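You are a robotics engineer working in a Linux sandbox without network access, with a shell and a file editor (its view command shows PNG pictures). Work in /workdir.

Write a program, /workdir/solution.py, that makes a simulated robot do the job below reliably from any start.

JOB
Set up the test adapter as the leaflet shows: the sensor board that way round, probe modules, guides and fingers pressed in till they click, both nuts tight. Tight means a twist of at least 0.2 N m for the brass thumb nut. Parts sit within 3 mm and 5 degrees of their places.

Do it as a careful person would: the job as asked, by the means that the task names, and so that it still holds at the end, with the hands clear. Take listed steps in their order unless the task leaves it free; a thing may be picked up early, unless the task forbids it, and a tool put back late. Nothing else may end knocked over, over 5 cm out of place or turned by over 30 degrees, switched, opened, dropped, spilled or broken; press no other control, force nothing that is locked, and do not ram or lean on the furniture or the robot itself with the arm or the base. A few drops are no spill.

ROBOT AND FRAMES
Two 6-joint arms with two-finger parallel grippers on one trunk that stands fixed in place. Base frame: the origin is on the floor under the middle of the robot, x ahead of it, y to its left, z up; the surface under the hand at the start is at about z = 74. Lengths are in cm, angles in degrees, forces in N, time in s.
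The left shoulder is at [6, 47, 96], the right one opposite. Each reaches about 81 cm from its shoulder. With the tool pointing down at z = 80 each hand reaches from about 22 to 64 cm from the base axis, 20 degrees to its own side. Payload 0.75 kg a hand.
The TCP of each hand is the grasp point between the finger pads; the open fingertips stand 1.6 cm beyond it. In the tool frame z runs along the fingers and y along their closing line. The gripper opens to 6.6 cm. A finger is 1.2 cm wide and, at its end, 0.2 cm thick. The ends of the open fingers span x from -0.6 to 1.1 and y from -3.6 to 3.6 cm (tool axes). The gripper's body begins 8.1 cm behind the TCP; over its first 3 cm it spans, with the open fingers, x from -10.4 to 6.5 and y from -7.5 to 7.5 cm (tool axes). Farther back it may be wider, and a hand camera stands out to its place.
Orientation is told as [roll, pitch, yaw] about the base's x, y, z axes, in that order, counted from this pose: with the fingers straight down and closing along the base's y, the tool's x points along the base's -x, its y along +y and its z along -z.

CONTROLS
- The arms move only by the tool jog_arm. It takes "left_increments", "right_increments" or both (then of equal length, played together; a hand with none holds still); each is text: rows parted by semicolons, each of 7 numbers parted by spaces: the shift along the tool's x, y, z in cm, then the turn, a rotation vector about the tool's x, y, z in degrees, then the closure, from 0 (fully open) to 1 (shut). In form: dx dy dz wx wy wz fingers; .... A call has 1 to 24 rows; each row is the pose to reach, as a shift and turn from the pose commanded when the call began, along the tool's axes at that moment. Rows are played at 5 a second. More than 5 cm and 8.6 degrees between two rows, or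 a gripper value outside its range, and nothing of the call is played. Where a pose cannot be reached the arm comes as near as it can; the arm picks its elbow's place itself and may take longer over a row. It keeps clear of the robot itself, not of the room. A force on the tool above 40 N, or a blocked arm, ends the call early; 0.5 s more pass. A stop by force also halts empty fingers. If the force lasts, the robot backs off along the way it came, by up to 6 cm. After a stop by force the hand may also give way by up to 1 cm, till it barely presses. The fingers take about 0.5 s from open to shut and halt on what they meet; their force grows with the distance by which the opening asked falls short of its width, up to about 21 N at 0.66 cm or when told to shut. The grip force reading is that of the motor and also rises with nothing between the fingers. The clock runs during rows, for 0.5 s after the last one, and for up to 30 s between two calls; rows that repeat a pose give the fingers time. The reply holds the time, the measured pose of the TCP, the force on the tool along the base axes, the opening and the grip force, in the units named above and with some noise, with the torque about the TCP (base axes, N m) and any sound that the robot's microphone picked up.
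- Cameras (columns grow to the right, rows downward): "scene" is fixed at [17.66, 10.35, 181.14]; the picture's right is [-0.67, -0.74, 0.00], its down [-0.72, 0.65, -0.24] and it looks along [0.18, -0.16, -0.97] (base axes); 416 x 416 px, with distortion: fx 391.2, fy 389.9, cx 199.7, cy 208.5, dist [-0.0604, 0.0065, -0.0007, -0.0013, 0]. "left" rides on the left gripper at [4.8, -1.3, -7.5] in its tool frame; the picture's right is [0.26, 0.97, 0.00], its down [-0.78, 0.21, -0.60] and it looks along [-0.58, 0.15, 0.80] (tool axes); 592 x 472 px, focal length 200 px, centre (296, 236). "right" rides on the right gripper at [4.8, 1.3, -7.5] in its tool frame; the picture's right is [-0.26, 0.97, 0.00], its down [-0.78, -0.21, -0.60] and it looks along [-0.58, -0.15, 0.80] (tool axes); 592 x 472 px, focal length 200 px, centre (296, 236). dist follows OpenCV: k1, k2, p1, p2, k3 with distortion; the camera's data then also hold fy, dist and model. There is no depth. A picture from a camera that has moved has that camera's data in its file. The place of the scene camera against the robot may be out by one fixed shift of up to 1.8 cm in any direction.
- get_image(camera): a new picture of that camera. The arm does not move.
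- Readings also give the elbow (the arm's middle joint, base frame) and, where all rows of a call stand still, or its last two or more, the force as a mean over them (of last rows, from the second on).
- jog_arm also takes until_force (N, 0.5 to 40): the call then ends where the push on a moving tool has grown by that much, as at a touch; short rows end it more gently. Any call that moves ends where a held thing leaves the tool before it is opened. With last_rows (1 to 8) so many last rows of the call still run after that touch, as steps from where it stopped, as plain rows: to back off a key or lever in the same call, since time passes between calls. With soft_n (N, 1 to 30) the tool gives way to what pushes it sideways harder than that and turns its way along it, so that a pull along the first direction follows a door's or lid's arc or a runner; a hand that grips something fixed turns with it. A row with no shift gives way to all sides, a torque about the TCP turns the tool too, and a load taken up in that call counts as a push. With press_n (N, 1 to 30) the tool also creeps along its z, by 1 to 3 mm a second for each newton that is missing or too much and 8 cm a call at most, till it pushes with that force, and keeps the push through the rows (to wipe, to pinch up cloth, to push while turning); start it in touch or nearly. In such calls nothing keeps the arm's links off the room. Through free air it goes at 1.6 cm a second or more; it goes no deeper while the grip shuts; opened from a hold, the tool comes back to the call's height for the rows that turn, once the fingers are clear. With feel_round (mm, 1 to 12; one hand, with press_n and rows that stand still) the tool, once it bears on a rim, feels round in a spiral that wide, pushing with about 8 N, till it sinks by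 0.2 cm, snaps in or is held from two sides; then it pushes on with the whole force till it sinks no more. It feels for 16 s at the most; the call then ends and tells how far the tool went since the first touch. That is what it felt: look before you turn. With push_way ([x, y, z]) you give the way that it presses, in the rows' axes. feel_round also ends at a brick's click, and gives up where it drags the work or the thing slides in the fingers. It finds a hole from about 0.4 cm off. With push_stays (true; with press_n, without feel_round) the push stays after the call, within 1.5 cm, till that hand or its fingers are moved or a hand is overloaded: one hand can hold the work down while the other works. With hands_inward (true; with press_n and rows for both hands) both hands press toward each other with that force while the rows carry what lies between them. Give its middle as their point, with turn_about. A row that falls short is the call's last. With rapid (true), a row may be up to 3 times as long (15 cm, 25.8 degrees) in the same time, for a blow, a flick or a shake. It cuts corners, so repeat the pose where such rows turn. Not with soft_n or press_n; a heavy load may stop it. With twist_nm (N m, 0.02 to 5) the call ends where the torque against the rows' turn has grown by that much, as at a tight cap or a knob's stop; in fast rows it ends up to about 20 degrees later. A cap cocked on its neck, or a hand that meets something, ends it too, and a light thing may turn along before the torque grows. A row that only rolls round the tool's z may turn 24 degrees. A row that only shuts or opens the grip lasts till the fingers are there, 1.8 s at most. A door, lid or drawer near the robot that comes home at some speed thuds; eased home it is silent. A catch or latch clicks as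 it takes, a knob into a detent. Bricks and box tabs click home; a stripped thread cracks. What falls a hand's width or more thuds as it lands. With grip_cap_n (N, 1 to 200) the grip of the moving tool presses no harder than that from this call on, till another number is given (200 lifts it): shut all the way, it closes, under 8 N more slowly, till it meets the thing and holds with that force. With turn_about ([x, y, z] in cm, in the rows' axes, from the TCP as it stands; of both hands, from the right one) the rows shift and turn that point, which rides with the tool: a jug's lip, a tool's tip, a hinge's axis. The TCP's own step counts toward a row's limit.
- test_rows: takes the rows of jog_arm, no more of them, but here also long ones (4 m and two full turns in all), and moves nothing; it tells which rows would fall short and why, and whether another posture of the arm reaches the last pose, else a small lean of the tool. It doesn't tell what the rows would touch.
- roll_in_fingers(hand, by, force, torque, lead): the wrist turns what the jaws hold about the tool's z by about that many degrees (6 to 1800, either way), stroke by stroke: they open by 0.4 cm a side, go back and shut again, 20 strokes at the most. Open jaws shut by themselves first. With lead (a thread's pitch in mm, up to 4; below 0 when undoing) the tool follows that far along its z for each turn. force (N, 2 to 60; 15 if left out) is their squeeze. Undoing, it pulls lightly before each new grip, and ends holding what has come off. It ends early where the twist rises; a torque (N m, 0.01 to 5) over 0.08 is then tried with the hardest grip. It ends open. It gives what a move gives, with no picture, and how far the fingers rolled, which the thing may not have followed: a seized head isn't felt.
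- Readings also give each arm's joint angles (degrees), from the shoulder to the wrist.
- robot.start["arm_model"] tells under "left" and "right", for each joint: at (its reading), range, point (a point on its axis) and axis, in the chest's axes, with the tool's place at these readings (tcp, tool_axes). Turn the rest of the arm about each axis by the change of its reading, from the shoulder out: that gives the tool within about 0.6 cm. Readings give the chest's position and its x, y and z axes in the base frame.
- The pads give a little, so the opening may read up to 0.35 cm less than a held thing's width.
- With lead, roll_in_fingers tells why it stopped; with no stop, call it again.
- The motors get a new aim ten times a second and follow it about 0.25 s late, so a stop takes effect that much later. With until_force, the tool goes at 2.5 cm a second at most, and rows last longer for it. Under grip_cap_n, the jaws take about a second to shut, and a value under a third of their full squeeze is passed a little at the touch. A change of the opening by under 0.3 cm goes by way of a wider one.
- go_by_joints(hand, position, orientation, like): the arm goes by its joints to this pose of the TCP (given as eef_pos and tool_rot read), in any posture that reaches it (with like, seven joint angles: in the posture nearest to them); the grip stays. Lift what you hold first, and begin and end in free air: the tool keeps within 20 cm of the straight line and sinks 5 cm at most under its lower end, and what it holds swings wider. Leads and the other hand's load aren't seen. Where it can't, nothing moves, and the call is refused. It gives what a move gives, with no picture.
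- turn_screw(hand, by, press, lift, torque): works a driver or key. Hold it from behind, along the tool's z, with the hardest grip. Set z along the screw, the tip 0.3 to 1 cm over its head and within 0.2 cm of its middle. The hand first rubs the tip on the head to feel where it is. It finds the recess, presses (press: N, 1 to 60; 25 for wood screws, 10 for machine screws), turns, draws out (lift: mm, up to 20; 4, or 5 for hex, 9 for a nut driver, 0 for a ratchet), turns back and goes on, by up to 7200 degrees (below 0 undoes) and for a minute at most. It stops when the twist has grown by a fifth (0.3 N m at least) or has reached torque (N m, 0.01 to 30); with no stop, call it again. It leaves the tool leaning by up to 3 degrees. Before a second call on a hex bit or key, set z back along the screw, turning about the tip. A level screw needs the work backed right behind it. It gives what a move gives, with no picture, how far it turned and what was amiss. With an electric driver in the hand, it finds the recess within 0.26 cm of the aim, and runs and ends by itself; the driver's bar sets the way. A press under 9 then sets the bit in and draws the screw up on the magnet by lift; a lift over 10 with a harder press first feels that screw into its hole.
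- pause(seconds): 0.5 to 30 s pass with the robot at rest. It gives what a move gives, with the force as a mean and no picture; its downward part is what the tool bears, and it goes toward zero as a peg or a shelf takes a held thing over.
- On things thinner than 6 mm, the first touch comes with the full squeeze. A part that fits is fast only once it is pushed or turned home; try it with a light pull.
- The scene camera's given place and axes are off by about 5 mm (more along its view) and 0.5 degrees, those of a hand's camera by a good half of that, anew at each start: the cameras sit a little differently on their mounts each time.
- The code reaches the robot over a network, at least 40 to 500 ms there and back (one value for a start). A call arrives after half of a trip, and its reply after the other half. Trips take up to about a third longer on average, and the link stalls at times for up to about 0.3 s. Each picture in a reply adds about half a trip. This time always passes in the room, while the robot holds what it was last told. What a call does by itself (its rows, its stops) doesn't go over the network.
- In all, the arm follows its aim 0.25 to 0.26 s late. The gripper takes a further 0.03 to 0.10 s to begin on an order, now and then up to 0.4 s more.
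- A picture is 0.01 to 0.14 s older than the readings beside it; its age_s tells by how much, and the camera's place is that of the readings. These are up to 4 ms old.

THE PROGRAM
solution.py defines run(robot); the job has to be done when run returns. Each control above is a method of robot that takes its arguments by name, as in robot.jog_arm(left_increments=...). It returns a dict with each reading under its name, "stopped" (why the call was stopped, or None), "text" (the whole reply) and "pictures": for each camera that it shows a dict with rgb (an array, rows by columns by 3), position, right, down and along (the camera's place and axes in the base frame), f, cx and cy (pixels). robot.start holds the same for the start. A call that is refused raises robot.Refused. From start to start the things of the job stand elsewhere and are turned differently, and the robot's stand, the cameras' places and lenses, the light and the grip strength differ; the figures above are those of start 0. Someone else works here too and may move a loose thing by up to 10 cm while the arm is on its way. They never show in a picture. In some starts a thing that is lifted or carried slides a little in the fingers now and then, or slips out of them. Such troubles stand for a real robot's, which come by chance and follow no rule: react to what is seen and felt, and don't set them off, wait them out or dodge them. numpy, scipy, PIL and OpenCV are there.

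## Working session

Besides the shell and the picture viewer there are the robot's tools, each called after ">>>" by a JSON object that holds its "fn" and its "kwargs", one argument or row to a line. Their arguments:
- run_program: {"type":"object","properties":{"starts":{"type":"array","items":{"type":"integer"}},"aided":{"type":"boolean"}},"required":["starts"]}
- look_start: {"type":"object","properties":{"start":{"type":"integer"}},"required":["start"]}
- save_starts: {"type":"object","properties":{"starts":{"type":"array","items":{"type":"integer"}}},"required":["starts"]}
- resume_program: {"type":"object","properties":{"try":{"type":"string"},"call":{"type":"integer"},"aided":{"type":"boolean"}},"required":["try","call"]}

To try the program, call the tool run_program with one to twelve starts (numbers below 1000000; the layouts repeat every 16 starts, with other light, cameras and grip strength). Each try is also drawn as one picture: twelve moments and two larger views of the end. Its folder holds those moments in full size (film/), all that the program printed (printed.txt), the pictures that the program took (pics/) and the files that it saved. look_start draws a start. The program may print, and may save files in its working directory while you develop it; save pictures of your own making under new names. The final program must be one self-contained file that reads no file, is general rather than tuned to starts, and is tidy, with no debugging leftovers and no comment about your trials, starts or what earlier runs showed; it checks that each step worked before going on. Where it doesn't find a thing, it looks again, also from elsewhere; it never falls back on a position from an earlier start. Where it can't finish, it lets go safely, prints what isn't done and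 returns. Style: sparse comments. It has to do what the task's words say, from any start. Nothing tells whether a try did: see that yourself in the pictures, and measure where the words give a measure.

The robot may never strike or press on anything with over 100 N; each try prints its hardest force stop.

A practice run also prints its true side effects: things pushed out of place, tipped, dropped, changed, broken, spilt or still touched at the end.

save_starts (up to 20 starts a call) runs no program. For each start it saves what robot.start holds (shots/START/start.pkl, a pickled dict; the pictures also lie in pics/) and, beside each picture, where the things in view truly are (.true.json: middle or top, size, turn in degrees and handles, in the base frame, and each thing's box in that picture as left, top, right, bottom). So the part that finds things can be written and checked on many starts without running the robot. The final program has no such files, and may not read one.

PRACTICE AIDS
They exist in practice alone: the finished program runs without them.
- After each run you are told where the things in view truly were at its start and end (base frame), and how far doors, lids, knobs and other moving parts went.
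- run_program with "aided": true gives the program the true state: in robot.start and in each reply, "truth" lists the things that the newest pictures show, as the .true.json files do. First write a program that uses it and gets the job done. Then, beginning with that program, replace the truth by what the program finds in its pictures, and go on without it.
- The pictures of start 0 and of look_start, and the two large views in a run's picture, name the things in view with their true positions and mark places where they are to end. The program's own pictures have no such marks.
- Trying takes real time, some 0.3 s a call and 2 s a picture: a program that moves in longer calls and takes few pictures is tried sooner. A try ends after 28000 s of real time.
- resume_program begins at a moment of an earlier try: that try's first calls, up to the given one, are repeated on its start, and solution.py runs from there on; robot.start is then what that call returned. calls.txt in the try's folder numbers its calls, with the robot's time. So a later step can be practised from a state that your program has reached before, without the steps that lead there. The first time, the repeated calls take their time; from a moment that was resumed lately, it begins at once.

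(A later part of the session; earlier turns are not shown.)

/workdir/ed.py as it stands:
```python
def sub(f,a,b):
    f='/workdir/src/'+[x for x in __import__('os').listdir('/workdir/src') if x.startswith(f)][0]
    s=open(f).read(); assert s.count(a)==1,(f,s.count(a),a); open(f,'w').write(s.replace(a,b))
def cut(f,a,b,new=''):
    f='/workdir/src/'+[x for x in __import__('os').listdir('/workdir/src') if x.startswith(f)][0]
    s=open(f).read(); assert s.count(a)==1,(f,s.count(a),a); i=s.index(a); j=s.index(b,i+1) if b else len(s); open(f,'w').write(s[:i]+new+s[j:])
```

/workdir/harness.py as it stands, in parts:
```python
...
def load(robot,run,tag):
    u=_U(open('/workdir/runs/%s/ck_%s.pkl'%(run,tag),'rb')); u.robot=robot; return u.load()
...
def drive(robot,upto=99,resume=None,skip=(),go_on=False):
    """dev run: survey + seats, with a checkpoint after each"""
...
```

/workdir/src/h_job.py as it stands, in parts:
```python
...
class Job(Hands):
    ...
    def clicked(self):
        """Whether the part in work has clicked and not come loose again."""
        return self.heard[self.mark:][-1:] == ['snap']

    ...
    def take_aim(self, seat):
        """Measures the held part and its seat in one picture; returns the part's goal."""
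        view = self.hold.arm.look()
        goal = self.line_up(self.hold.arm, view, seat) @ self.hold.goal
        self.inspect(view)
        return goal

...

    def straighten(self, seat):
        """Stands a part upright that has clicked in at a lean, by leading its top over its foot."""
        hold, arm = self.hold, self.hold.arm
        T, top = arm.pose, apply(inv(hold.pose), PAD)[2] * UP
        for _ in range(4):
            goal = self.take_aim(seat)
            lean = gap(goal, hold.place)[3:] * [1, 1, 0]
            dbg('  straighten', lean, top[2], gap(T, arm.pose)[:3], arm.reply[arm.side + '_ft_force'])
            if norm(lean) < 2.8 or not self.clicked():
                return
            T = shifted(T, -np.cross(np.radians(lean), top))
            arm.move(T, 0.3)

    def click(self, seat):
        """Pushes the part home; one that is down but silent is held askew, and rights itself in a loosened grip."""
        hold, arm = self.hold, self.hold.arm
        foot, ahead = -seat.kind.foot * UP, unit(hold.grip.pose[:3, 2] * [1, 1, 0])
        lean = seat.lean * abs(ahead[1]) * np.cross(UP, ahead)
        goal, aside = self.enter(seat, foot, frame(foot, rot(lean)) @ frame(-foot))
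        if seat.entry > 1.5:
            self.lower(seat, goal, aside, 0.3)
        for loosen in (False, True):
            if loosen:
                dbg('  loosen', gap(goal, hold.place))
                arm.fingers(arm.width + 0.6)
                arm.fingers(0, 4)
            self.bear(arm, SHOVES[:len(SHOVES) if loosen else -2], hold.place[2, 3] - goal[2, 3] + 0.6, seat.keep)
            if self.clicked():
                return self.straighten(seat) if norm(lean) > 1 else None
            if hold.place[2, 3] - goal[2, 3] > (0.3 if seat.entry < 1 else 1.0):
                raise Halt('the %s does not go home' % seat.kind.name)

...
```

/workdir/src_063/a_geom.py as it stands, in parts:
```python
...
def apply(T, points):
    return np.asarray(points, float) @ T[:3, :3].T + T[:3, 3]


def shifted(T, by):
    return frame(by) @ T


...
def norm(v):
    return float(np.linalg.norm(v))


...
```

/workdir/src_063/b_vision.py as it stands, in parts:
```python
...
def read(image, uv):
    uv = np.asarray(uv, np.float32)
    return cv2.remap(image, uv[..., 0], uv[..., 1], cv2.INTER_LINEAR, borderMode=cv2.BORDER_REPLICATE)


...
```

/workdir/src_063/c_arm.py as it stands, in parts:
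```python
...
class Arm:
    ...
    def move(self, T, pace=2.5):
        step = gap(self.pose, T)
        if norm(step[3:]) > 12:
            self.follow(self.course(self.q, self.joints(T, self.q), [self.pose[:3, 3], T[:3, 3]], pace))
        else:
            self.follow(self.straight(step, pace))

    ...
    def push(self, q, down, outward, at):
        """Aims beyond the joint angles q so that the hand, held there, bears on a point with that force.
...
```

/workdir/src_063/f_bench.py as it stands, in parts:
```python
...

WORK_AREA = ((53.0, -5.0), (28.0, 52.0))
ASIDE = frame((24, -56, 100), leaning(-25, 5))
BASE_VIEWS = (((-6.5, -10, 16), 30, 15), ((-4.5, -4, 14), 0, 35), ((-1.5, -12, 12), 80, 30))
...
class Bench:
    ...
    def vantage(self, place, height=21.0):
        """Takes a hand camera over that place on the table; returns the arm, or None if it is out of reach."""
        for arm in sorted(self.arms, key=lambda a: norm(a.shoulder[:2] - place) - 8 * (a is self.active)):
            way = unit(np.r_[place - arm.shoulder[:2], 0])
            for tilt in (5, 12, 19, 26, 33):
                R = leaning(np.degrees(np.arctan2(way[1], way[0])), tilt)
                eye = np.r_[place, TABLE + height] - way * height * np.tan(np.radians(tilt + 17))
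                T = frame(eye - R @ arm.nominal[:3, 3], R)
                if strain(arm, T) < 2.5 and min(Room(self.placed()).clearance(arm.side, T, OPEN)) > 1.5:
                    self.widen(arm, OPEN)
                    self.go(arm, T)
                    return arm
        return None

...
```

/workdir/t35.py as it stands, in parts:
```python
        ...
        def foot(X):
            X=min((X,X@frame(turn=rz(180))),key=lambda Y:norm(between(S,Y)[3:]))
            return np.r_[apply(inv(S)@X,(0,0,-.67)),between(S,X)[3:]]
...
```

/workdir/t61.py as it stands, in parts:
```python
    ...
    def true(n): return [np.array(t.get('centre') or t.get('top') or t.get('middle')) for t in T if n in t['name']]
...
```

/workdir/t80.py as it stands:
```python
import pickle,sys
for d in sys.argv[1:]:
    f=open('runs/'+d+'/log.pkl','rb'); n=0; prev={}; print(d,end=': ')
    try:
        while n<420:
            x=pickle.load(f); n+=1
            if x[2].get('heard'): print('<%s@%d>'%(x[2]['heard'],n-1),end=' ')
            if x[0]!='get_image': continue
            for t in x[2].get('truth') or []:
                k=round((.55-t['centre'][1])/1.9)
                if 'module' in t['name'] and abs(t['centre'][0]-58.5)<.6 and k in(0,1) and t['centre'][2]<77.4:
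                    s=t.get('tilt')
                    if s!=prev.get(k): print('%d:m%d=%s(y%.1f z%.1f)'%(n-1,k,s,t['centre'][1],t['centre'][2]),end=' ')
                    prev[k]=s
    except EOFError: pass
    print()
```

```bash
cd /workdir && cat > t82.py <<'EOF'
import pickle,glob
import numpy as np
f=open('runs/066_start1118/log.pkl','rb'); n=0
try:
    while True:
        x=pickle.load(f)
        if n>=26: print(n,x[0],x[2].get('right_eef_pos'),x[2].get('right_elbow'),x[2].get('right_ft_force'),x[2].get('right_tool_rot'),x[2].get('right_joint angles'))
        n+=1
except EOFError: pass
# extent of the true start places over all saved starts
import json
P={}
for j in glob.glob('shots/*/pics/*.true.json')+glob.glob('shots/*/*.true.json')+glob.glob('pics/*.true.json'):
    d=json.load(open(j)); d=d if isinstance(d,list) else d.get('things') or d.get('truth') or []
    for t in d:
        c=t.get('centre') or t.get('middle') or t.get('top')
        if c: P.setdefault(t['name'],[]).append(c)
for k,v in P.items(): v=np.array(v); print(k,v.min(0),v.max(0))
# how far out the hands went in earlier runs
import re
far=[]
for o in sorted(glob.glob('runs/0[56]*/out.txt')):
    g=[(float(a),float(b)) for a,b in re.findall(r'^go \w+ \[ *([-\d.]+) +([-\d.]+)',open(o).read(),re.M) if float(a)!=24]
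    if g:
        g=np.array(g); 
        if np.abs(g[:,1]).max()>48: far.append((o[5:-8],g[np.abs(g[:,1]).argmax()].tolist()))
print(len(glob.glob('runs/0[56]*/out.txt')),far)
EOF
python3 t82.py; python3 - <<'EOF'
import cv2,numpy as np
a=[cv2.imread('/workdir/runs/066_start1118/pics/%s.png'%k) for k in('037_right','041_right')]
s=cv2.resize(cv2.imread('/workdir/runs/066_start1118/pics/008_scene.png'),(472,472))
cv2.imwrite('/workdir/v/a.png',np.hstack(a+[s]))
EOF
```

```text
26 jog_arm [40.55, -34.95, 87.65] [15.74, -43.73, 124.77] [7.2, 2.8, -2.0] [-2.0, -4.2, 21.7] [20.3, 8.8, 0.0, 116.0, -2.5, 50.9, 0.1]
27 jog_arm [54.29, -58.14, 87.73] [26.11, -51.5, 118.97] [-7.7, 1.8, 0.4] [-2.6, -4.0, -11.9] [-11.9, 30.4, 0.0, 81.5, -2.9, 64.1, 1.2]
28 get_image None None None None None
29 jog_arm [54.28, -58.24, 87.77] [25.87, -51.38, 118.88] [-7.8, 2.2, 0.9] [-2.5, -4.1, -11.9] [-12.1, 30.4, 0.0, 81.5, -2.8, 64.1, 1.0]
30 jog_arm [59.63, -67.89, 90.72] [30.5, -56.07, 111.86] [-14.6, 4.7, -1.5] [-2.5, -4.1, -21.5] [-20.4, 47.6, 0.0, 44.7, -2.6, 83.7, 1.4]
31 get_image None None None None None
32 jog_arm [59.64, -67.89, 90.72] [30.5, -56.07, 111.86] [-8.9, 3.1, -0.2] [-2.4, -4.1, -21.5] [-20.4, 47.6, 0.0, 44.6, -2.5, 83.7, 1.4]
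33 jog_arm [47.07, -63.0, 93.89] [21.2, -52.76, 121.69] [-6.7, 3.2, -1.8] [-1.9, 4.2, -7.9] [-20.0, 21.3, 0.0, 84.1, -2.8, 78.4, -11.5]
34 pause [47.09, -63.0, 93.91] [21.73, -52.81, 121.35] [-5.4, 2.8, -1.8] [-1.9, 4.4, -8.4] [-20.0, 21.5, 0.0, 83.8, -2.8, 78.6, -11.1]
35 go_by_joints [47.1, -63.0, 93.91] [21.73, -52.81, 121.35] [2.0, -0.7, 0.1] [-1.9, 4.4, -8.4] [-20.0, 21.5, 0.0, 83.8, -2.8, 78.7, -11.1]
36 jog_arm [47.08, -62.97, 95.27] [21.21, -52.51, 121.81] [0.0, -0.7, -4.8] [-2.0, 4.7, -8.3] [-20.0, 21.0, 0.0, 81.9, -2.9, 81.4, -11.2]
37 jog_arm [46.14, -62.24, 95.56] [19.74, -51.88, 122.93] [-0.9, 0.7, -4.4] [-1.7, 3.6, 2.8] [-19.4, 17.7, 0.0, 86.4, -3.0, 78.7, -21.6]
white board carrier [36.2 18.5 75.8] [59.2 32.5 75.8]
green sensor board [44.6 20.8 76. ] [66.6 30.1 76. ]
brown bridge bar [52.  20.3 75.7] [73.2 33.5 75.7]
short black sleeve [ 42.7 -18.9  74.9] [54.2 11.4 74.9]
tall silver sleeve [ 39.4 -21.1  75.5] [57.6 12.  75.5]
red probe module [ 34.1 -33.   76.1] [ 48.3 -18.8  76.1]
blue probe module [ 34.7 -42.2  76.1] [ 48.1 -27.4  76.1]
yellow probe module [ 38.8 -33.7  76.1] [ 53.1 -20.5  76.1]
black board guide [ 39.5 -42.   75.7] [ 53.7 -29.7  75.7]
brass thumb nut [ 53.1 -45.4  74.7] [ 75.7 -27.4  74.7]
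111 [('050_start20', [41.92, -49.2]), ('050_start31', [41.94, -49.19]), ('050_start40', [41.93, -49.24]), ('052_start41', [41.91, -49.23]), ('052_start44', [41.92, -49.2]), ('052_start45', [40.39, -49.8]), ('053_start59', [41.98, -49.21]), ('054_start49', [41.91, -49.21]), ('054_start53', [41.94, -49.21]), ('054_start54', [40.58, -64.96]), ('054_start56', [41.96, -49.19]), ('054_start57', [41.95, -49.2]), ('054_start60', [41.96, -49.19]), ('054_start61', [41.9, -49.21]), ('054_start66', [43.15, -64.59]), ('054_start71', [41.97, -49.19]), ('054_start74', [41.94, -49.23]), ('058_start202', [41.93, -49.24]), ('058_start233', [41.95, -49.18]), ('058_start247', [46.54, -48.01]), ('059_start300', [46.11, -50.35]), ('059_start303', [46.96, -57.75]), ('059_start307', [41.95, -49.17]), ('059_start309', [54.38, -48.3]), ('059_start310', [48.37, -54.07]), ('060_start323', [41.79, -48.07]), ('060_start326', [50.14, -49.36]), ('060_start328', [38.93, -51.9]), ('060_start329', [41.93, -49.16]), ('060_start330', [41.93, -49.22]), ('060_start331', [41.95, -49.2]), ('060_start333', [41.93, -49.22]), ('061_start415', [41.91, -49.18]), ('062_start431', [53.87, -64.97]), ('062_start433', [28.31, -52.34]), ('062_start436', [59.34, -48.33]), ('065_start1102', [64.12, -53.17]), ('066_start1118', [59.93, -67.85])]
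```

View /workdir/v/a.png

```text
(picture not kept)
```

```bash
cd /workdir && for d in runs/066_*; do echo == $d; grep -h "straighten\|pop" $d/out.txt | cut -c1-130; grep -A400 "===== sensor board" $d/out.txt | grep "=====\|MISAIM\|examine\|HALT\|^land" | cut -c1-170 | uniq; done; python3 t80.py $(ls runs | grep 066_)
```

```text
== runs/066_start1112
  straighten [ 2.13 -0.66  0.  ] 2.3421047885406336 [-0.    0.   -0.01] [-6.4, -3.2, 2.9]
   << 256 jog_arm None heard: pop
examine ['0.77', '0.80', '0.81', '0.60', '0.60'] 34 tint 0.68 [-0.02 -0.02  0.01  0.35 -0.39 -0.01] ['pop'] #54
===== sensor board [0.  0.  2.6] attempt 0 call 234
land (0, 0) [-0.1   0.05 -0.32] 2.2 [ 0.2   0.1  -0.12]
land (0, 0) [ 0.03  0.12 -0.48] 2.9 [0.13 0.17 0.06]
examine ['0.77', '0.80', '0.81', '0.60', '0.60'] 34 tint 0.68 [-0.02 -0.02  0.01  0.35 -0.39 -0.01] ['pop'] #54
===== secure guide [0.   6.83 2.6 ] attempt 0 call 269
examine ['0.70', '0.73', '0.68', '0.65', '0.42', '0.43', '0.54', '0.57'] 31 tint 1.00 [0.   0.02 0.12 1.44 0.64 0.44] [] #55
== runs/066_start1113
  straighten [ 6.29 -2.24  0.  ] 2.3397970250891555 [-0.02  0.01 -0.04] [-4.8, -4.5, 2.6]
  straighten [ 6.5  -1.86 -0.  ] 2.3397970250891555 [-0.07 -0.22 -0.03] [-16.3, -11.5, 5.2]
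  straighten [ 4.4 -0.8 -0. ] 2.3397970250891555 [-0.06 -0.34 -0.06] [-16.8, -12.0, 5.8]
  straighten [1.81 0.37 0.  ] 2.3397970250891555 [-0.02 -0.33 -0.07] [-18.5, -14.9, 6.3]
===== sensor board [0.  0.  2.6] attempt 0 call 268
land (0, 0) [-0.   -0.08 -0.56] 3.1 [-0.08 -0.1  -0.18]
examine ['0.83', '0.83', '0.81', '0.65', '0.72'] 82 tint 0.71 [-0.    0.01  0.04 -0.27 -1.43 -0.04] [] #68
== runs/066_start1114
  straighten [1.   0.18 0.  ] 2.360328661302895 [ 0.01 -0.   -0.02] [5.1, 3.2, 1.0]
===== sensor board [0.  0.  2.6] attempt 0 call 262
MISAIM 1
land (0, 0) [ 0.07  0.02 -0.59] 3.3 [-0.41 -0.23  0.07]
MISAIM 1
examine ['0.78', '0.80', '0.82', '0.62', '0.57'] 41 tint 0.72 [ 0.    0.   -0.01  0.25 -0.22  0.04] [] #64
== runs/066_start1115
  straighten [ 0.58 -0.15  0.  ] 2.243685786520902 [0.02 0.01 0.04] [0.4, 0.8, 0.4]
   << 235 jog_arm None heard: pop
   << 237 jog_arm None heard: pop
examine ['0.89', '0.90', '0.77', '0.65', '0.41', '0.55', '0.64', '0.70'] 25 tint 1.00 [ 0.02 -0.    0.03  0.06 -0.68  0.05] ['snap
===== sensor board [0.  0.  2.6] attempt 0 call 242
MISAIM 2
land (0, 0) [-0.05  0.03 -0.54] 3.0 [ 0.01  0.07 -0.04]
MISAIM 2
examine ['0.76', '0.81', '0.79', '0.70', '0.68'] 35 tint 0.71 [-0.02 -0.03  0.05  0.27 -0.16 -0.12] [] #79
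== runs/066_start1116
  straighten [0.49 0.09 0.  ] 2.1875180095833056 [ 0. -0.  0.] [-6.7, -4.8, 1.9]
===== sensor board [0.  0.  2.6] attempt 0 call 208
MISAIM 1
land (0, 0) [ 0.03  0.09 -0.65] 2.4 [ 0.17 -0.02 -0.18]
MISAIM 1
examine ['0.82', '0.82', '0.81', '0.62', '0.59'] 54 tint 0.72 [ 0.   -0.01  0.04  0.32 -0.99  0.03] [] #51
== runs/066_start1117
  straighten [ 7.01 -2.46  0.  ] 2.254314427915319 [-0.03 -0.05 -0.02] [0.2, -1.1, 1.0]
  straighten [ 6.54 -1.86  0.  ] 2.254314427915319 [-0.05 -0.24 -0.02] [-15.7, -11.1, 5.0]
  straighten [ 4.09 -0.49  0.  ] 2.254314427915319 [ 0.03 -0.24 -0.03] [-17.2, -13.0, 4.5]
  straighten [-1.52  2.04  0.  ] 2.254314427915319 [ 0.11 -0.21 -0.05] [-19.6, -14.9, 6.2]
   << 234 jog_arm None heard: pop
examine ['0.92', '0.92', '0.74', '0.66', '0.44', '0.55', '0.60', '0.50'] 25 tint 1.00 [ 0.   -0.01  0.03 -0.14 -0.55  0.12] ['snap
examine ['0.66', '0.70', '0.63', '0.63', '0.39', '0.38', '0.55', '0.54'] 26 tint 1.00 [-0.    0.    0.05  1.35  0.63  0.08] ['snap
examine ['0.87', '0.89', '0.81', '0.47', '0.47', '0.45', '0.63', '0.72'] 27 tint 1.00 [0.02 0.   0.06 1.75 0.5  0.11] ['snap', 'po
===== sensor board [0.  0.  2.6] attempt 0 call 252
MISAIM 1
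land (0, 0) [-0.04  0.1  -0.66] 2.4 [ 0.17 -0.05  0.2 ]
MISAIM 1
examine ['0.88', '0.87', '0.86', '0.62', '0.60'] 56 tint 0.73 [ 0.02  0.    0.05  0.47 -0.63 -0.  ] [] #59
== runs/066_start1118
== runs/066_start1121
  straighten [ 0.77 -0.09  0.  ] 2.2762105573449496 [ 0.02  0.04 -0.02] [-2.6, -2.5, 1.5]
===== sensor board [0.  0.  2.6] attempt 0 call 223
land (0, 0) [ 0.15  0.09 -0.4 ] 2.9 [ 0.12 -0.34  0.33]
examine ['0.80', '0.79', '0.76', '0.62', '0.55'] 45 tint 0.76 [-0.01 -0.    0.02  0.24 -1.14 -0.04] [] #51
066_start1112: <snap@63> 65:m0=2(y0.5 z77.1) <snap@188> <snap@230> <pop@256> <snap@275> 
066_start1113: <snap@93> 95:m0=6(y0.4 z77.2) 97:m0=5(y0.4 z77.2) 99:m0=3(y0.5 z77.2) 104:m0=2(y0.6 z77.2) <snap@220> <snap@264> 
066_start1114: <snap@78> 80:m0=1(y0.5 z77.1) <snap@220> <snap@257> 
066_start1115: <snap@74> 76:m0=1(y0.5 z77.1) <snap@185> <snap@234> <pop@235> <snap@236> <pop@237> <snap@238> 
066_start1116: <snap@52> 54:m0=0(y0.5 z77.1) <snap@163> <snap@203> 
066_start1117: <snap@65> 67:m0=7(y0.4 z77.2) 69:m0=5(y0.4 z77.2) 71:m0=2(y0.6 z77.2) 73:m0=5(y0.6 z77.2) 161:m0=4(y0.5 z77.2) <snap@187> <snap@232> <pop@234> <snap@247> 
066_start1118: 
066_start1121: <snap@55> 57:m0=1(y0.5 z77.1) 146:m0=2(y0.5 z77.1) <snap@169> <snap@219> 
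```

```bash
cd /workdir && cat > e32.py <<'EOF'
from ed import *
cut('h_','    def straighten(self, seat):','    def click(self, seat):','''    def straighten(self, seat):
        """Stands a part upright that has clicked in at a lean, by leading its top over its foot."""
        hold, arm = self.hold, self.hold.arm
        T, top = arm.pose, apply(inv(hold.pose), PAD)[2] * UP
        for k in range(7):
            goal = self.take_aim(seat)
            lean = gap(goal, hold.place)[3:] * [1, 1, 0]
            dbg('  straighten', lean, gap(T, arm.pose)[:3], arm.reply[arm.side + '_ft_force'])
            if norm(lean) < 3 or not self.clicked():
                break
            T = shifted(T, -np.cross(np.radians(lean), top) * (0.55 if k else 1.3))
            arm.move(T, 0.3)
        if k:
            arm.push(arm.q, seat.keep, 0, apply(arm.pose, PAD))

''')
sub('f_','WORK_AREA = ((53.0, -5.0), (28.0, 52.0))\n','WORK_AREA = ((53.0, -3.5), (28.0, 47.0))\nFARTHEST = (90.0, 48.0)\n')
sub('f_','''        """Takes a hand camera over that place on the table; returns the arm, or None if it is out of reach."""
''','''        """Takes a hand camera over that place, but not past the table's sides; returns the arm, or None."""
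        place = np.clip(place, np.negative(FARTHEST), FARTHEST)
''')
EOF
python3 e32.py && grep -n "WORK_AREA" src/*.py | cut -c1-140 && cat > exp.py <<'EOF'
def run(robot):
    click=Job.click
    def weak(self,seat):
        if seat.lean: seat.lean=1.1
        return click(self,seat)
    Job.click=weak
    drive(robot,upto=2)
EOF
```

```text
src/f_bench.py:5:WORK_AREA = ((53.0, -3.5), (28.0, 47.0))
src/f_bench.py:345:            found = self.proposals(self.overview(), *as_laid_out(BASE, WORK_AREA))
src/f_bench.py:363:                found = hunt(self.scene, kind.rests[0].spots + ALONE, WORK_AREA, TABLE, [0], 2)
src/f_bench.py:366:            found = self.proposals(self.scene, *as_laid_out(kind, WORK_AREA))
```

>>> {"fn": "run_program", "kwargs": {
  "starts": [1118,1102,1117,1113,1105,1111],
  "aided": true
}}

```text
start 1118: the program ran to its end; ended at 330 s after 177 calls; force stops 0; side effects: none; picture: runs/067_start1118/film.png
truly, at the start (base frame, cm): white board carrier middle [42.8, 18.9, 75.8], turned -66.0 degrees; green sensor board middle [50.9, 22.4, 76.0], turned -66.0 degrees; brown bridge bar middle [58.1, 25.6, 75.7], turned -66.0 degrees; short black sleeve middle [44.1, -1.3, 74.9], turned -95.0 degrees; tall silver sleeve middle [42.6, -5.0, 75.5], turned -103.0 degrees; short black sleeve middle [49.2, -13.0, 74.9], turned -84.0 degrees; tall silver sleeve middle [47.2, -18.5, 75.5], turned -58.0 degrees; red probe module middle [36.0, -28.7, 76.1], turned -58.0 degrees; blue probe module middle [41.1, -36.8, 76.1], turned -58.0 degrees; yellow probe module middle [40.9, -25.6, 76.1], turned -58.0 degrees; yellow probe module middle [43.4, -29.6, 76.1], turned -58.0 degrees; red probe module middle [38.5,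 -32.7, 76.1], turned -58.0 degrees; blue probe module middle [43.6, -40.9, 76.1], turned -58.0 degrees; black board guide middle [46.0, -33.7, 75.7], turned -58.0 degrees; brass thumb nut middle [63.3, -38.0, 74.7], turned -109.0 degrees; black board guide middle [48.5, -37.8, 75.7], turned -58.0 degrees
truly, at the end (base frame, cm): white board carrier middle [42.8, 18.9, 75.8], turned -66.0 degrees; green sensor board middle [50.9, 22.4, 76.0], turned -66.0 degrees; brown bridge bar middle [58.1, 25.6, 75.7], turned -66.0 degrees; short black sleeve middle [44.1, -1.3, 74.9], turned -95.0 degrees; tall silver sleeve middle [42.6, -5.0, 75.5], turned -103.0 degrees; short black sleeve middle [49.2, -13.0, 74.9], turned -84.0 degrees; tall silver sleeve middle [47.2, -18.5, 75.5], turned -58.0 degrees; red probe module middle [58.5, 0.4, 77.2], turned 91.0 degrees; blue probe module middle [58.5, -1.5, 77.2], turned -88.0 degrees; yellow probe module middle [40.9, -25.6, 76.1], turned -57.0 degrees; yellow probe module middle [43.5, -29.6, 76.1], turned -58.0 degrees; red probe module middle [38.6, -32.8, 76.1], turned -57.0 degrees; blue probe module middle [43.7, -40.9, 76.1], turned -57.0 degrees; black board guide middle [46.1, -33.7, 75.7], turned -58.0 degrees; brass thumb nut middle [63.3, -38.0, 74.7], turned -109.0 degrees; black board guide middle [48.6, -37.7, 75.7], turned -57.0 degrees
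blue probe module: the blue probe module does not go home

start 1102: the program ran to its end; ended at 324 s after 139 calls; force stops 0; side effects: none; picture: runs/067_start1102/film.png
truly, at the start (base frame, cm): white board carrier middle [42.8, 18.9, 75.8], turned -66.0 degrees; green sensor board middle [50.9, 22.4, 76.0], turned -66.0 degrees; brown bridge bar middle [58.1, 25.6, 75.7], turned -66.0 degrees; short black sleeve middle [44.1, -1.3, 74.9], turned -95.0 degrees; tall silver sleeve middle [42.6, -5.0, 75.5], turned -103.0 degrees; short black sleeve middle [49.2, -13.0, 74.9], turned -84.0 degrees; tall silver sleeve middle [47.2, -18.5, 75.5], turned -58.0 degrees; red probe module middle [36.0, -28.7, 76.1], turned -58.0 degrees; blue probe module middle [41.1, -36.8, 76.1], turned -58.0 degrees; yellow probe module middle [40.9, -25.6, 76.1], turned -58.0 degrees; yellow probe module middle [43.4, -29.6, 76.1], turned -58.0 degrees; red probe module middle [38.5, -32.7, 76.1], turned -58.0 degrees; blue probe module middle [43.6, -40.9, 76.1], turned -58.0 degrees; black board guide middle [46.0, -33.7, 75.7], turned -58.0 degrees; brass thumb nut middle [63.3, -38.0, 74.7], turned -109.0 degrees; black board guide middle [48.5, -37.8, 75.7], turned -58.0 degrees
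truly, at the end (base frame, cm): white board carrier middle [42.8, 18.9, 75.8], turned -66.0 degrees; green sensor board middle [50.9, 22.4, 76.0], turned -66.0 degrees; brown bridge bar middle [58.1, 25.6, 75.7], turned -66.0 degrees; short black sleeve middle [44.1, -1.3, 74.9], turned -95.0 degrees; tall silver sleeve middle [42.6, -5.0, 75.5], turned -103.0 degrees; short black sleeve middle [49.2, -13.0, 74.9], turned -84.0 degrees; tall silver sleeve middle [47.2, -18.5, 75.5], turned -58.0 degrees; yellow probe module middle [40.9, -25.6, 76.1], turned -58.0 degrees; yellow probe module middle [43.4, -29.7, 76.1], turned -58.0 degrees; red probe module middle [38.5, -32.7, 76.1], turned -58.0 degrees; blue probe module middle [43.6, -40.9, 76.1], turned -58.0 degrees; black board guide middle [45.9, -33.7, 75.7], turned -58.0 degrees; brass thumb nut middle [63.3, -38.0, 74.7], turned -109.0 degrees; black board guide middle [48.5, -37.8, 75.7], turned -58.0 degrees; white pressure finger middle [63.6, -19.4, 77.1], turned -82.0 degrees; white pressure finger middle [64.2, -23.9, 77.1], turned -82.0 degrees

start 1117: the program ran to its end; ended at 211 s after 99 calls; force stops 0; side effects: none; picture: runs/067_start1117/film.png
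truly, at the start (base frame, cm): white board carrier middle [47.3, 30.6, 75.8], turned -94.0 degrees; green sensor board middle [56.1, 30.1, 76.0], turned -94.0 degrees; brown bridge bar middle [64.0, 29.6, 75.7], turned -94.0 degrees; short black sleeve middle [46.4, 1.1, 74.9], turned -56.0 degrees; tall silver sleeve middle [46.2, 8.4, 75.5], turned -90.0 degrees; short black sleeve middle [48.1, -3.9, 74.9], turned -117.0 degrees; red probe module middle [34.1, -28.4, 76.1], turned -55.0 degrees; blue probe module middle [39.6, -36.2, 76.1], turned -55.0 degrees; yellow probe module middle [38.8, -25.0, 76.1], turned -55.0 degrees; yellow probe module middle [41.6, -28.9, 76.1], turned -55.0 degrees; red probe module middle [36.9, -32.3, 76.1], turned -55.0 degrees; blue probe module middle [42.4, -40.1, 76.1], turned -55.0 degrees; black board guide middle [44.4, -32.8, 75.7], turned -55.0 degrees; brass thumb nut middle [63.6, -37.7, 74.7], turned -86.0 degrees; black board guide middle [47.1, -36.8, 75.7], turned -55.0 degrees; brass thumb nut middle [56.3, -43.8, 74.7], turned -93.0 degrees
truly, at the end (base frame, cm): white board carrier middle [47.3, 30.6, 75.8], turned -94.0 degrees; green sensor board middle [56.1, 30.1, 76.0], turned -94.0 degrees; brown bridge bar middle [64.0, 29.6, 75.7], turned -94.0 degrees; short black sleeve middle [46.4, 1.1, 74.9], turned -56.0 degrees; tall silver sleeve middle [46.2, 8.4, 75.5], turned -90.0 degrees; short black sleeve middle [48.1, -3.9, 74.9], turned -117.0 degrees; tall silver sleeve middle [50.1, -12.1, 75.5], turned -126.0 degrees; red probe module middle [58.5, 0.5, 77.2], turned 93.0 degrees; blue probe module middle [58.5, -1.4, 77.1], turned 92.0 degrees; yellow probe module middle [38.9, -25.0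, 76.1], turned -55.0 degrees; yellow probe module middle [41.6, -28.9, 76.1], turned -55.0 degrees; red probe module middle [36.9, -32.2, 76.1], turned -55.0 degrees; blue probe module middle [42.4, -40.1, 76.1], turned -55.0 degrees; black board guide middle [44.4, -32.8, 75.7], turned -55.0 degrees; brass thumb nut middle [63.6, -37.7, 74.7], turned -86.0 degrees; black board guide middle [47.1, -36.8, 75.7], turned -55.0 degrees

start 1113: the program ran to its end; ended at 216 s after 106 calls; force stops 0; side effects: none; picture: runs/067_start1113/film.png
truly, at the start (base frame, cm): white board carrier middle [49.2, 18.5, 75.8], turned -74.0 degrees; green sensor board middle [57.7, 20.8, 76.0], turned -74.0 degrees; brown bridge bar middle [65.3, 22.9, 75.7], turned -74.0 degrees; short black sleeve middle [45.5, -11.3, 74.9], turned -73.0 degrees; tall silver sleeve middle [51.2, 2.8, 75.5], turned -90.0 degrees; short black sleeve middle [46.0, 3.4, 74.9], turned -55.0 degrees; tall silver sleeve middle [56.6, -21.1, 75.5], turned -76.0 degrees; red probe module middle [42.8, -20.1, 76.1], turned -124.0 degrees; blue probe module middle [37.4, -28.0, 76.1], turned -124.0 degrees; yellow probe module middle [47.6, -23.4, 76.1], turned -124.0 degrees; yellow probe module middle [44.9, -27.3, 76.1], turned -124.0 degrees; red probe module middle [40.1, -24.1, 76.1], turned -124.0 degrees; blue probe module middle [34.7, -32.0, 76.1], turned -124.0 degrees; black board guide middle [42.2, -31.3, 75.7], turned -124.0 degrees; brass thumb nut middle [56.7, -30.8, 74.7], turned -78.0 degrees; black board guide middle [39.5, -35.3, 75.7], turned -124.0 degrees
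truly, at the end (base frame, cm): white board carrier middle [49.2, 18.5, 75.8], turned -74.0 degrees; green sensor board middle [57.7, 20.8, 76.0], turned -74.0 degrees; brown bridge bar middle [65.3, 22.9, 75.7], turned -74.0 degrees; short black sleeve middle [45.5, -11.3, 74.9], turned -73.0 degrees; tall silver sleeve middle [51.2, 2.8, 75.5], turned -90.0 degrees; short black sleeve middle [46.0, 3.4, 74.9], turned -55.0 degrees; tall silver sleeve middle [56.6, -21.1, 75.5], turned -76.0 degrees; red probe module middle [58.5, 0.5, 77.1], turned -88.0 degrees; blue probe module middle [58.5, -1.5, 77.2], turned -88.0 degrees; yellow probe module middle [47.6, -23.4, 76.1], turned -124.0 degrees; yellow probe module middle [44.9, -27.3, 76.1], turned -124.0 degrees; red probe module middle [40.1, -24.1, 76.1], turned -124.0 degrees; blue probe module middle [34.7, -32.1, 76.1], turned -124.0 degrees; black board guide middle [42.2, -31.3, 75.7], turned -124.0 degrees; brass thumb nut middle [56.7, -30.8, 74.7], turned -78.0 degrees; black board guide middle [39.6, -35.3, 75.7], turned -124.0 degrees

start 1105: the program ran to its end; ended at 301 s after 137 calls; force stops 0; side effects: none; picture: runs/067_start1105/film.png
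truly, at the start (base frame, cm): white board carrier middle [42.4, 26.4, 75.8], turned -72.0 degrees; green sensor board middle [50.8, 29.2, 76.0], turned -72.0 degrees; brown bridge bar middle [58.3, 31.7, 75.7], turned -72.0 degrees; short black sleeve middle [43.1, -0.3, 74.9], turned -94.0 degrees; tall silver sleeve middle [44.1, 4.3, 75.5], turned -103.0 degrees; short black sleeve middle [49.7, -2.2, 74.9], turned -84.0 degrees; tall silver sleeve middle [43.5, -12.8, 75.5], turned -51.0 degrees; red probe module middle [48.3, -26.5, 76.1], turned -124.0 degrees; blue probe module middle [42.9, -34.4, 76.1], turned -124.0 degrees; yellow probe module middle [53.1, -29.7, 76.1], turned -124.0 degrees; yellow probe module middle [50.4, -33.7, 76.1], turned -124.0 degrees; red probe module middle [45.6, -30.4, 76.1], turned -124.0 degrees; blue probe module middle [40.2, -38.4, 76.1], turned -124.0 degrees; black board guide middle [47.7, -37.7, 75.7], turned -124.0 degrees; brass thumb nut middle [64.0, -37.1, 74.7], turned -87.0 degrees; black board guide middle [44.9, -41.6, 75.7], turned -124.0 degrees
truly, at the end (base frame, cm): white board carrier middle [42.4, 26.4, 75.8], turned -72.0 degrees; green sensor board middle [50.8, 29.2, 76.0], turned -72.0 degrees; brown bridge bar middle [58.3, 31.7, 75.7], turned -72.0 degrees; short black sleeve middle [43.1, -0.3, 74.9], turned -94.0 degrees; tall silver sleeve middle [44.1, 4.3, 75.5], turned -103.0 degrees; short black sleeve middle [49.7, -2.2, 74.9], turned -84.0 degrees; tall silver sleeve middle [43.5, -12.8, 75.5], turned -51.0 degrees; red probe module middle [58.5, 0.5, 77.2], turned -89.0 degrees; blue probe module middle [58.5, -1.4, 77.1], turned -89.0 degrees; yellow probe module middle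 [53.0, -29.8, 76.1], turned -124.0 degrees; yellow probe module middle [50.4, -33.8, 76.1], turned -124.0 degrees; red probe module middle [45.6, -30.5, 76.1], turned -124.0 degrees; blue probe module middle [40.2, -38.5, 76.1], turned -124.0 degrees; black board guide middle [47.7, -37.7, 75.7], turned -124.0 degrees; brass thumb nut middle [64.0, -37.1, 74.7], turned -87.0 degrees; black board guide middle [45.0, -41.7, 75.7], turned -124.0 degrees
red probe module: the red probe module does not go home

start 1111: the program ran to its end; ended at 184 s after 98 calls; force stops 0; side effects: none; picture: runs/067_start1111/film.png
truly, at the start (base frame, cm): white board carrier middle [59.2, 24.3, 75.8], turned -57.0 degrees; green sensor board middle [66.6, 29.1, 76.0], turned -57.0 degrees; brown bridge bar middle [73.2, 33.5, 75.7], turned -57.0 degrees; short black sleeve middle [49.4, -11.5, 74.9], turned -115.0 degrees; tall silver sleeve middle [42.0, -9.0, 75.5], turned -129.0 degrees; short black sleeve middle [49.2, 5.7, 74.9], turned -91.0 degrees; tall silver sleeve middle [48.4, -18.0, 75.5], turned -55.0 degrees; red probe module middle [46.9, -23.5, 76.1], turned -127.0 degrees; blue probe module middle [41.2, -31.2, 76.1], turned -127.0 degrees; yellow probe module middle [51.6, -26.9, 76.1], turned -127.0 degrees; yellow probe module middle [48.7, -30.8, 76.1], turned -127.0 degrees; red probe module middle [44.1, -27.3, 76.1], turned -127.0 degrees; blue probe module middle [38.3, -35.0, 76.1], turned -127.0 degrees; black board guide middle [45.8, -34.6, 75.7], turned -127.0 degrees; brass thumb nut middle [58.8, -27.4, 74.7], turned -125.0 degrees; black board guide middle [43.0, -38.5, 75.7], turned -127.0 degrees
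truly, at the end (base frame, cm): white board carrier middle [59.2, 24.3, 75.8], turned -57.0 degrees; green sensor board middle [66.6, 29.1, 76.0], turned -57.0 degrees; brown bridge bar middle [73.2, 33.5, 75.7], turned -57.0 degrees; short black sleeve middle [49.4, -11.5, 74.9], turned -115.0 degrees; tall silver sleeve middle [42.0, -9.0, 75.5], turned -129.0 degrees; short black sleeve middle [49.2, 5.7, 74.9], turned -91.0 degrees; tall silver sleeve middle [48.4, -18.0, 75.5], turned -55.0 degrees; red probe module middle [58.4, 0.4, 77.2], turned -89.0 degrees; blue probe module middle [58.5, -1.4, 77.1], turned -88.0 degrees; yellow probe module middle [51.5, -26.9, 76.1], turned -126.0 degrees; yellow probe module middle [48.6, -30.8, 76.1], turned -126.0 degrees; red probe module middle [44.0, -27.3, 76.1], turned -126.0 degrees; blue probe module middle [38.3, -35.0, 76.1], turned -126.0 degrees; black board guide middle [45.8, -34.6, 75.7], turned -126.0 degrees; brass thumb nut middle [58.8, -27.4, 74.7], turned -125.0 degrees; black board guide middle [42.9, -38.5, 75.7], turned -126.0 degrees
```

```bash
cd /workdir; for d in runs/067_*; do echo == $d; grep -h "straighten\|pop\|^hints\|AUDIT" $d/out.txt | cut -c1-170;  done; python3 t80.py $(ls runs | grep 067_); python3 t82.py | tail -1 | grep -o "('06[67].*"
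```

```text
== runs/067_start1102
hints [array([ 42.1 , -30.88]), array([ 78.76, -52.18]), array([43.  , 20.12]), array([50.98, 23.54]), array([57.88, 27.02])]
hints [array([ 62.75, -36.01]), array([ 62.38, -34.89]), array([44.6 , -0.75]), array([ 49.62, -12.47]), array([42.66, -3.32]), array([ 46.96, -16.25])]
AUDIT 25 red p 0.2, blue  0.3, yello 0.2, guide 0.2, red p 0.2, blue  0.2, yello 0.2, guide 0.3, carri 0.2, bar 0.3, senso 0.2, white 0.3, white 4.4, nut 0.2, nut 0.3, sh
== runs/067_start1105
hints []
hints [array([49.5 , -2.32]), array([42.99, -0.36]), array([ 43.06, -12.87]), array([43.6 ,  4.19])]
AUDIT 25 red p 0.5, blue  0.5, yello 0.5, guide 0.6, red p 0.5, blue  0.6, yello 0.5, guide 0.5, carri 0.6, senso 0.6, bar 0.8, nut 0.4, nut 5.3, tall  0.6, short 0.8, sh
== runs/067_start1111
hints []
hints [array([48.85,  6.5 ]), array([ 49.13, -10.7 ]), array([41.52, -8.2 ]), array([ 47.84, -17.04])]
AUDIT 25 red p 1.1, blue  1.2, yello 1.1, guide 1.1, red p 1.1, blue  1.1, yello 1.1, guide 1.2, carri 0.9, senso 1.0, bar 1.3, nut 0.8, nut 19.8, short 0.8, short 0.6, t
== runs/067_start1113
hints []
hints [array([46.07,  2.79]), array([ 45.86, -11.89]), array([51.3 ,  2.07]), array([ 56.61, -21.52])]
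AUDIT 25 red p 0.4, blue  0.4, yello 0.4, guide 0.4, red p 0.4, blue  0.3, yello 0.5, guide 0.3, carri 0.7, senso 0.9, bar 0.6, nut 0.3, nut 17.1, short 1.2, tall  1.4, s
== runs/067_start1117
hints []
hints [array([46.  ,  1.91]), array([47.75, -3.  ]), array([45.6 ,  9.32]), array([ 49.54, -11.18])]
AUDIT 25 red p 1.2, blue  1.2, yello 1.2, guide 1.2, red p 1.2, blue  1.2, yello 1.2, guide 1.2, carri 1.5, senso 1.3, bar 0.7, nut 1.1, nut 1.1, short 0.3, short 0.3, ta
== runs/067_start1118
hints [array([ 42.22, -32.02]), array([ 41.8 , -23.92]), array([42.52, 19.82]), array([50.98, 23.48]), array([58.36, 26.6 ])]
hints [array([ 63.15, -36.74]), array([44.3 , -0.55]), array([ 49.5, -12.8]), array([ 47.28, -17.3 ]), array([42.76, -3.9 ])]
AUDIT 25 red p 0.2, blue  0.3, yello 0.2, guide 0.2, red p 0.2, blue  0.2, yello 0.2, guide 0.3, carri 0.3, senso 0.3, bar 0.3, nut 0.2, nut 7.0, short 0.4, short 0.4, ta
067_start1102: <snap@98> 102:m0=3(y0.6 z77.2) <snap@131> 135:m1=3(y-1.4 z77.1) 
067_start1105: <snap@101> 105:m0=3(y0.5 z77.1) <snap@129> 133:m0=1(y0.5 z77.2) 133:m1=0(y-1.4 z77.1) 
067_start1111: <snap@62> 66:m0=5(y0.4 z77.2) <snap@90> 94:m0=4(y0.4 z77.2) 94:m1=1(y-1.4 z77.1) 
067_start1113: <snap@63> 67:m0=4(y0.5 z77.1) <snap@98> 102:m1=6(y-1.5 z77.2) 
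067_start1117: <snap@58> 62:m0=3(y0.5 z77.2) <snap@91> 95:m1=0(y-1.4 z77.1) 
067_start1118: <snap@91> 95:m0=5(y0.4 z77.2) <snap@169> 173:m0=4(y0.4 z77.2) 173:m1=5(y-1.5 z77.2) 
('066_start1118', [59.93, -67.85]), ('067_start1102', [70.47, -49.14])]
```

```bash
cd /workdir && sed -i 's/seat.lean=1.1/seat.lean=1.4/' exp.py && cat exp.py
```

```text
def run(robot):
    click=Job.click
    def weak(self,seat):
        if seat.lean: seat.lean=1.4
        return click(self,seat)
    Job.click=weak
    drive(robot,upto=2)
```

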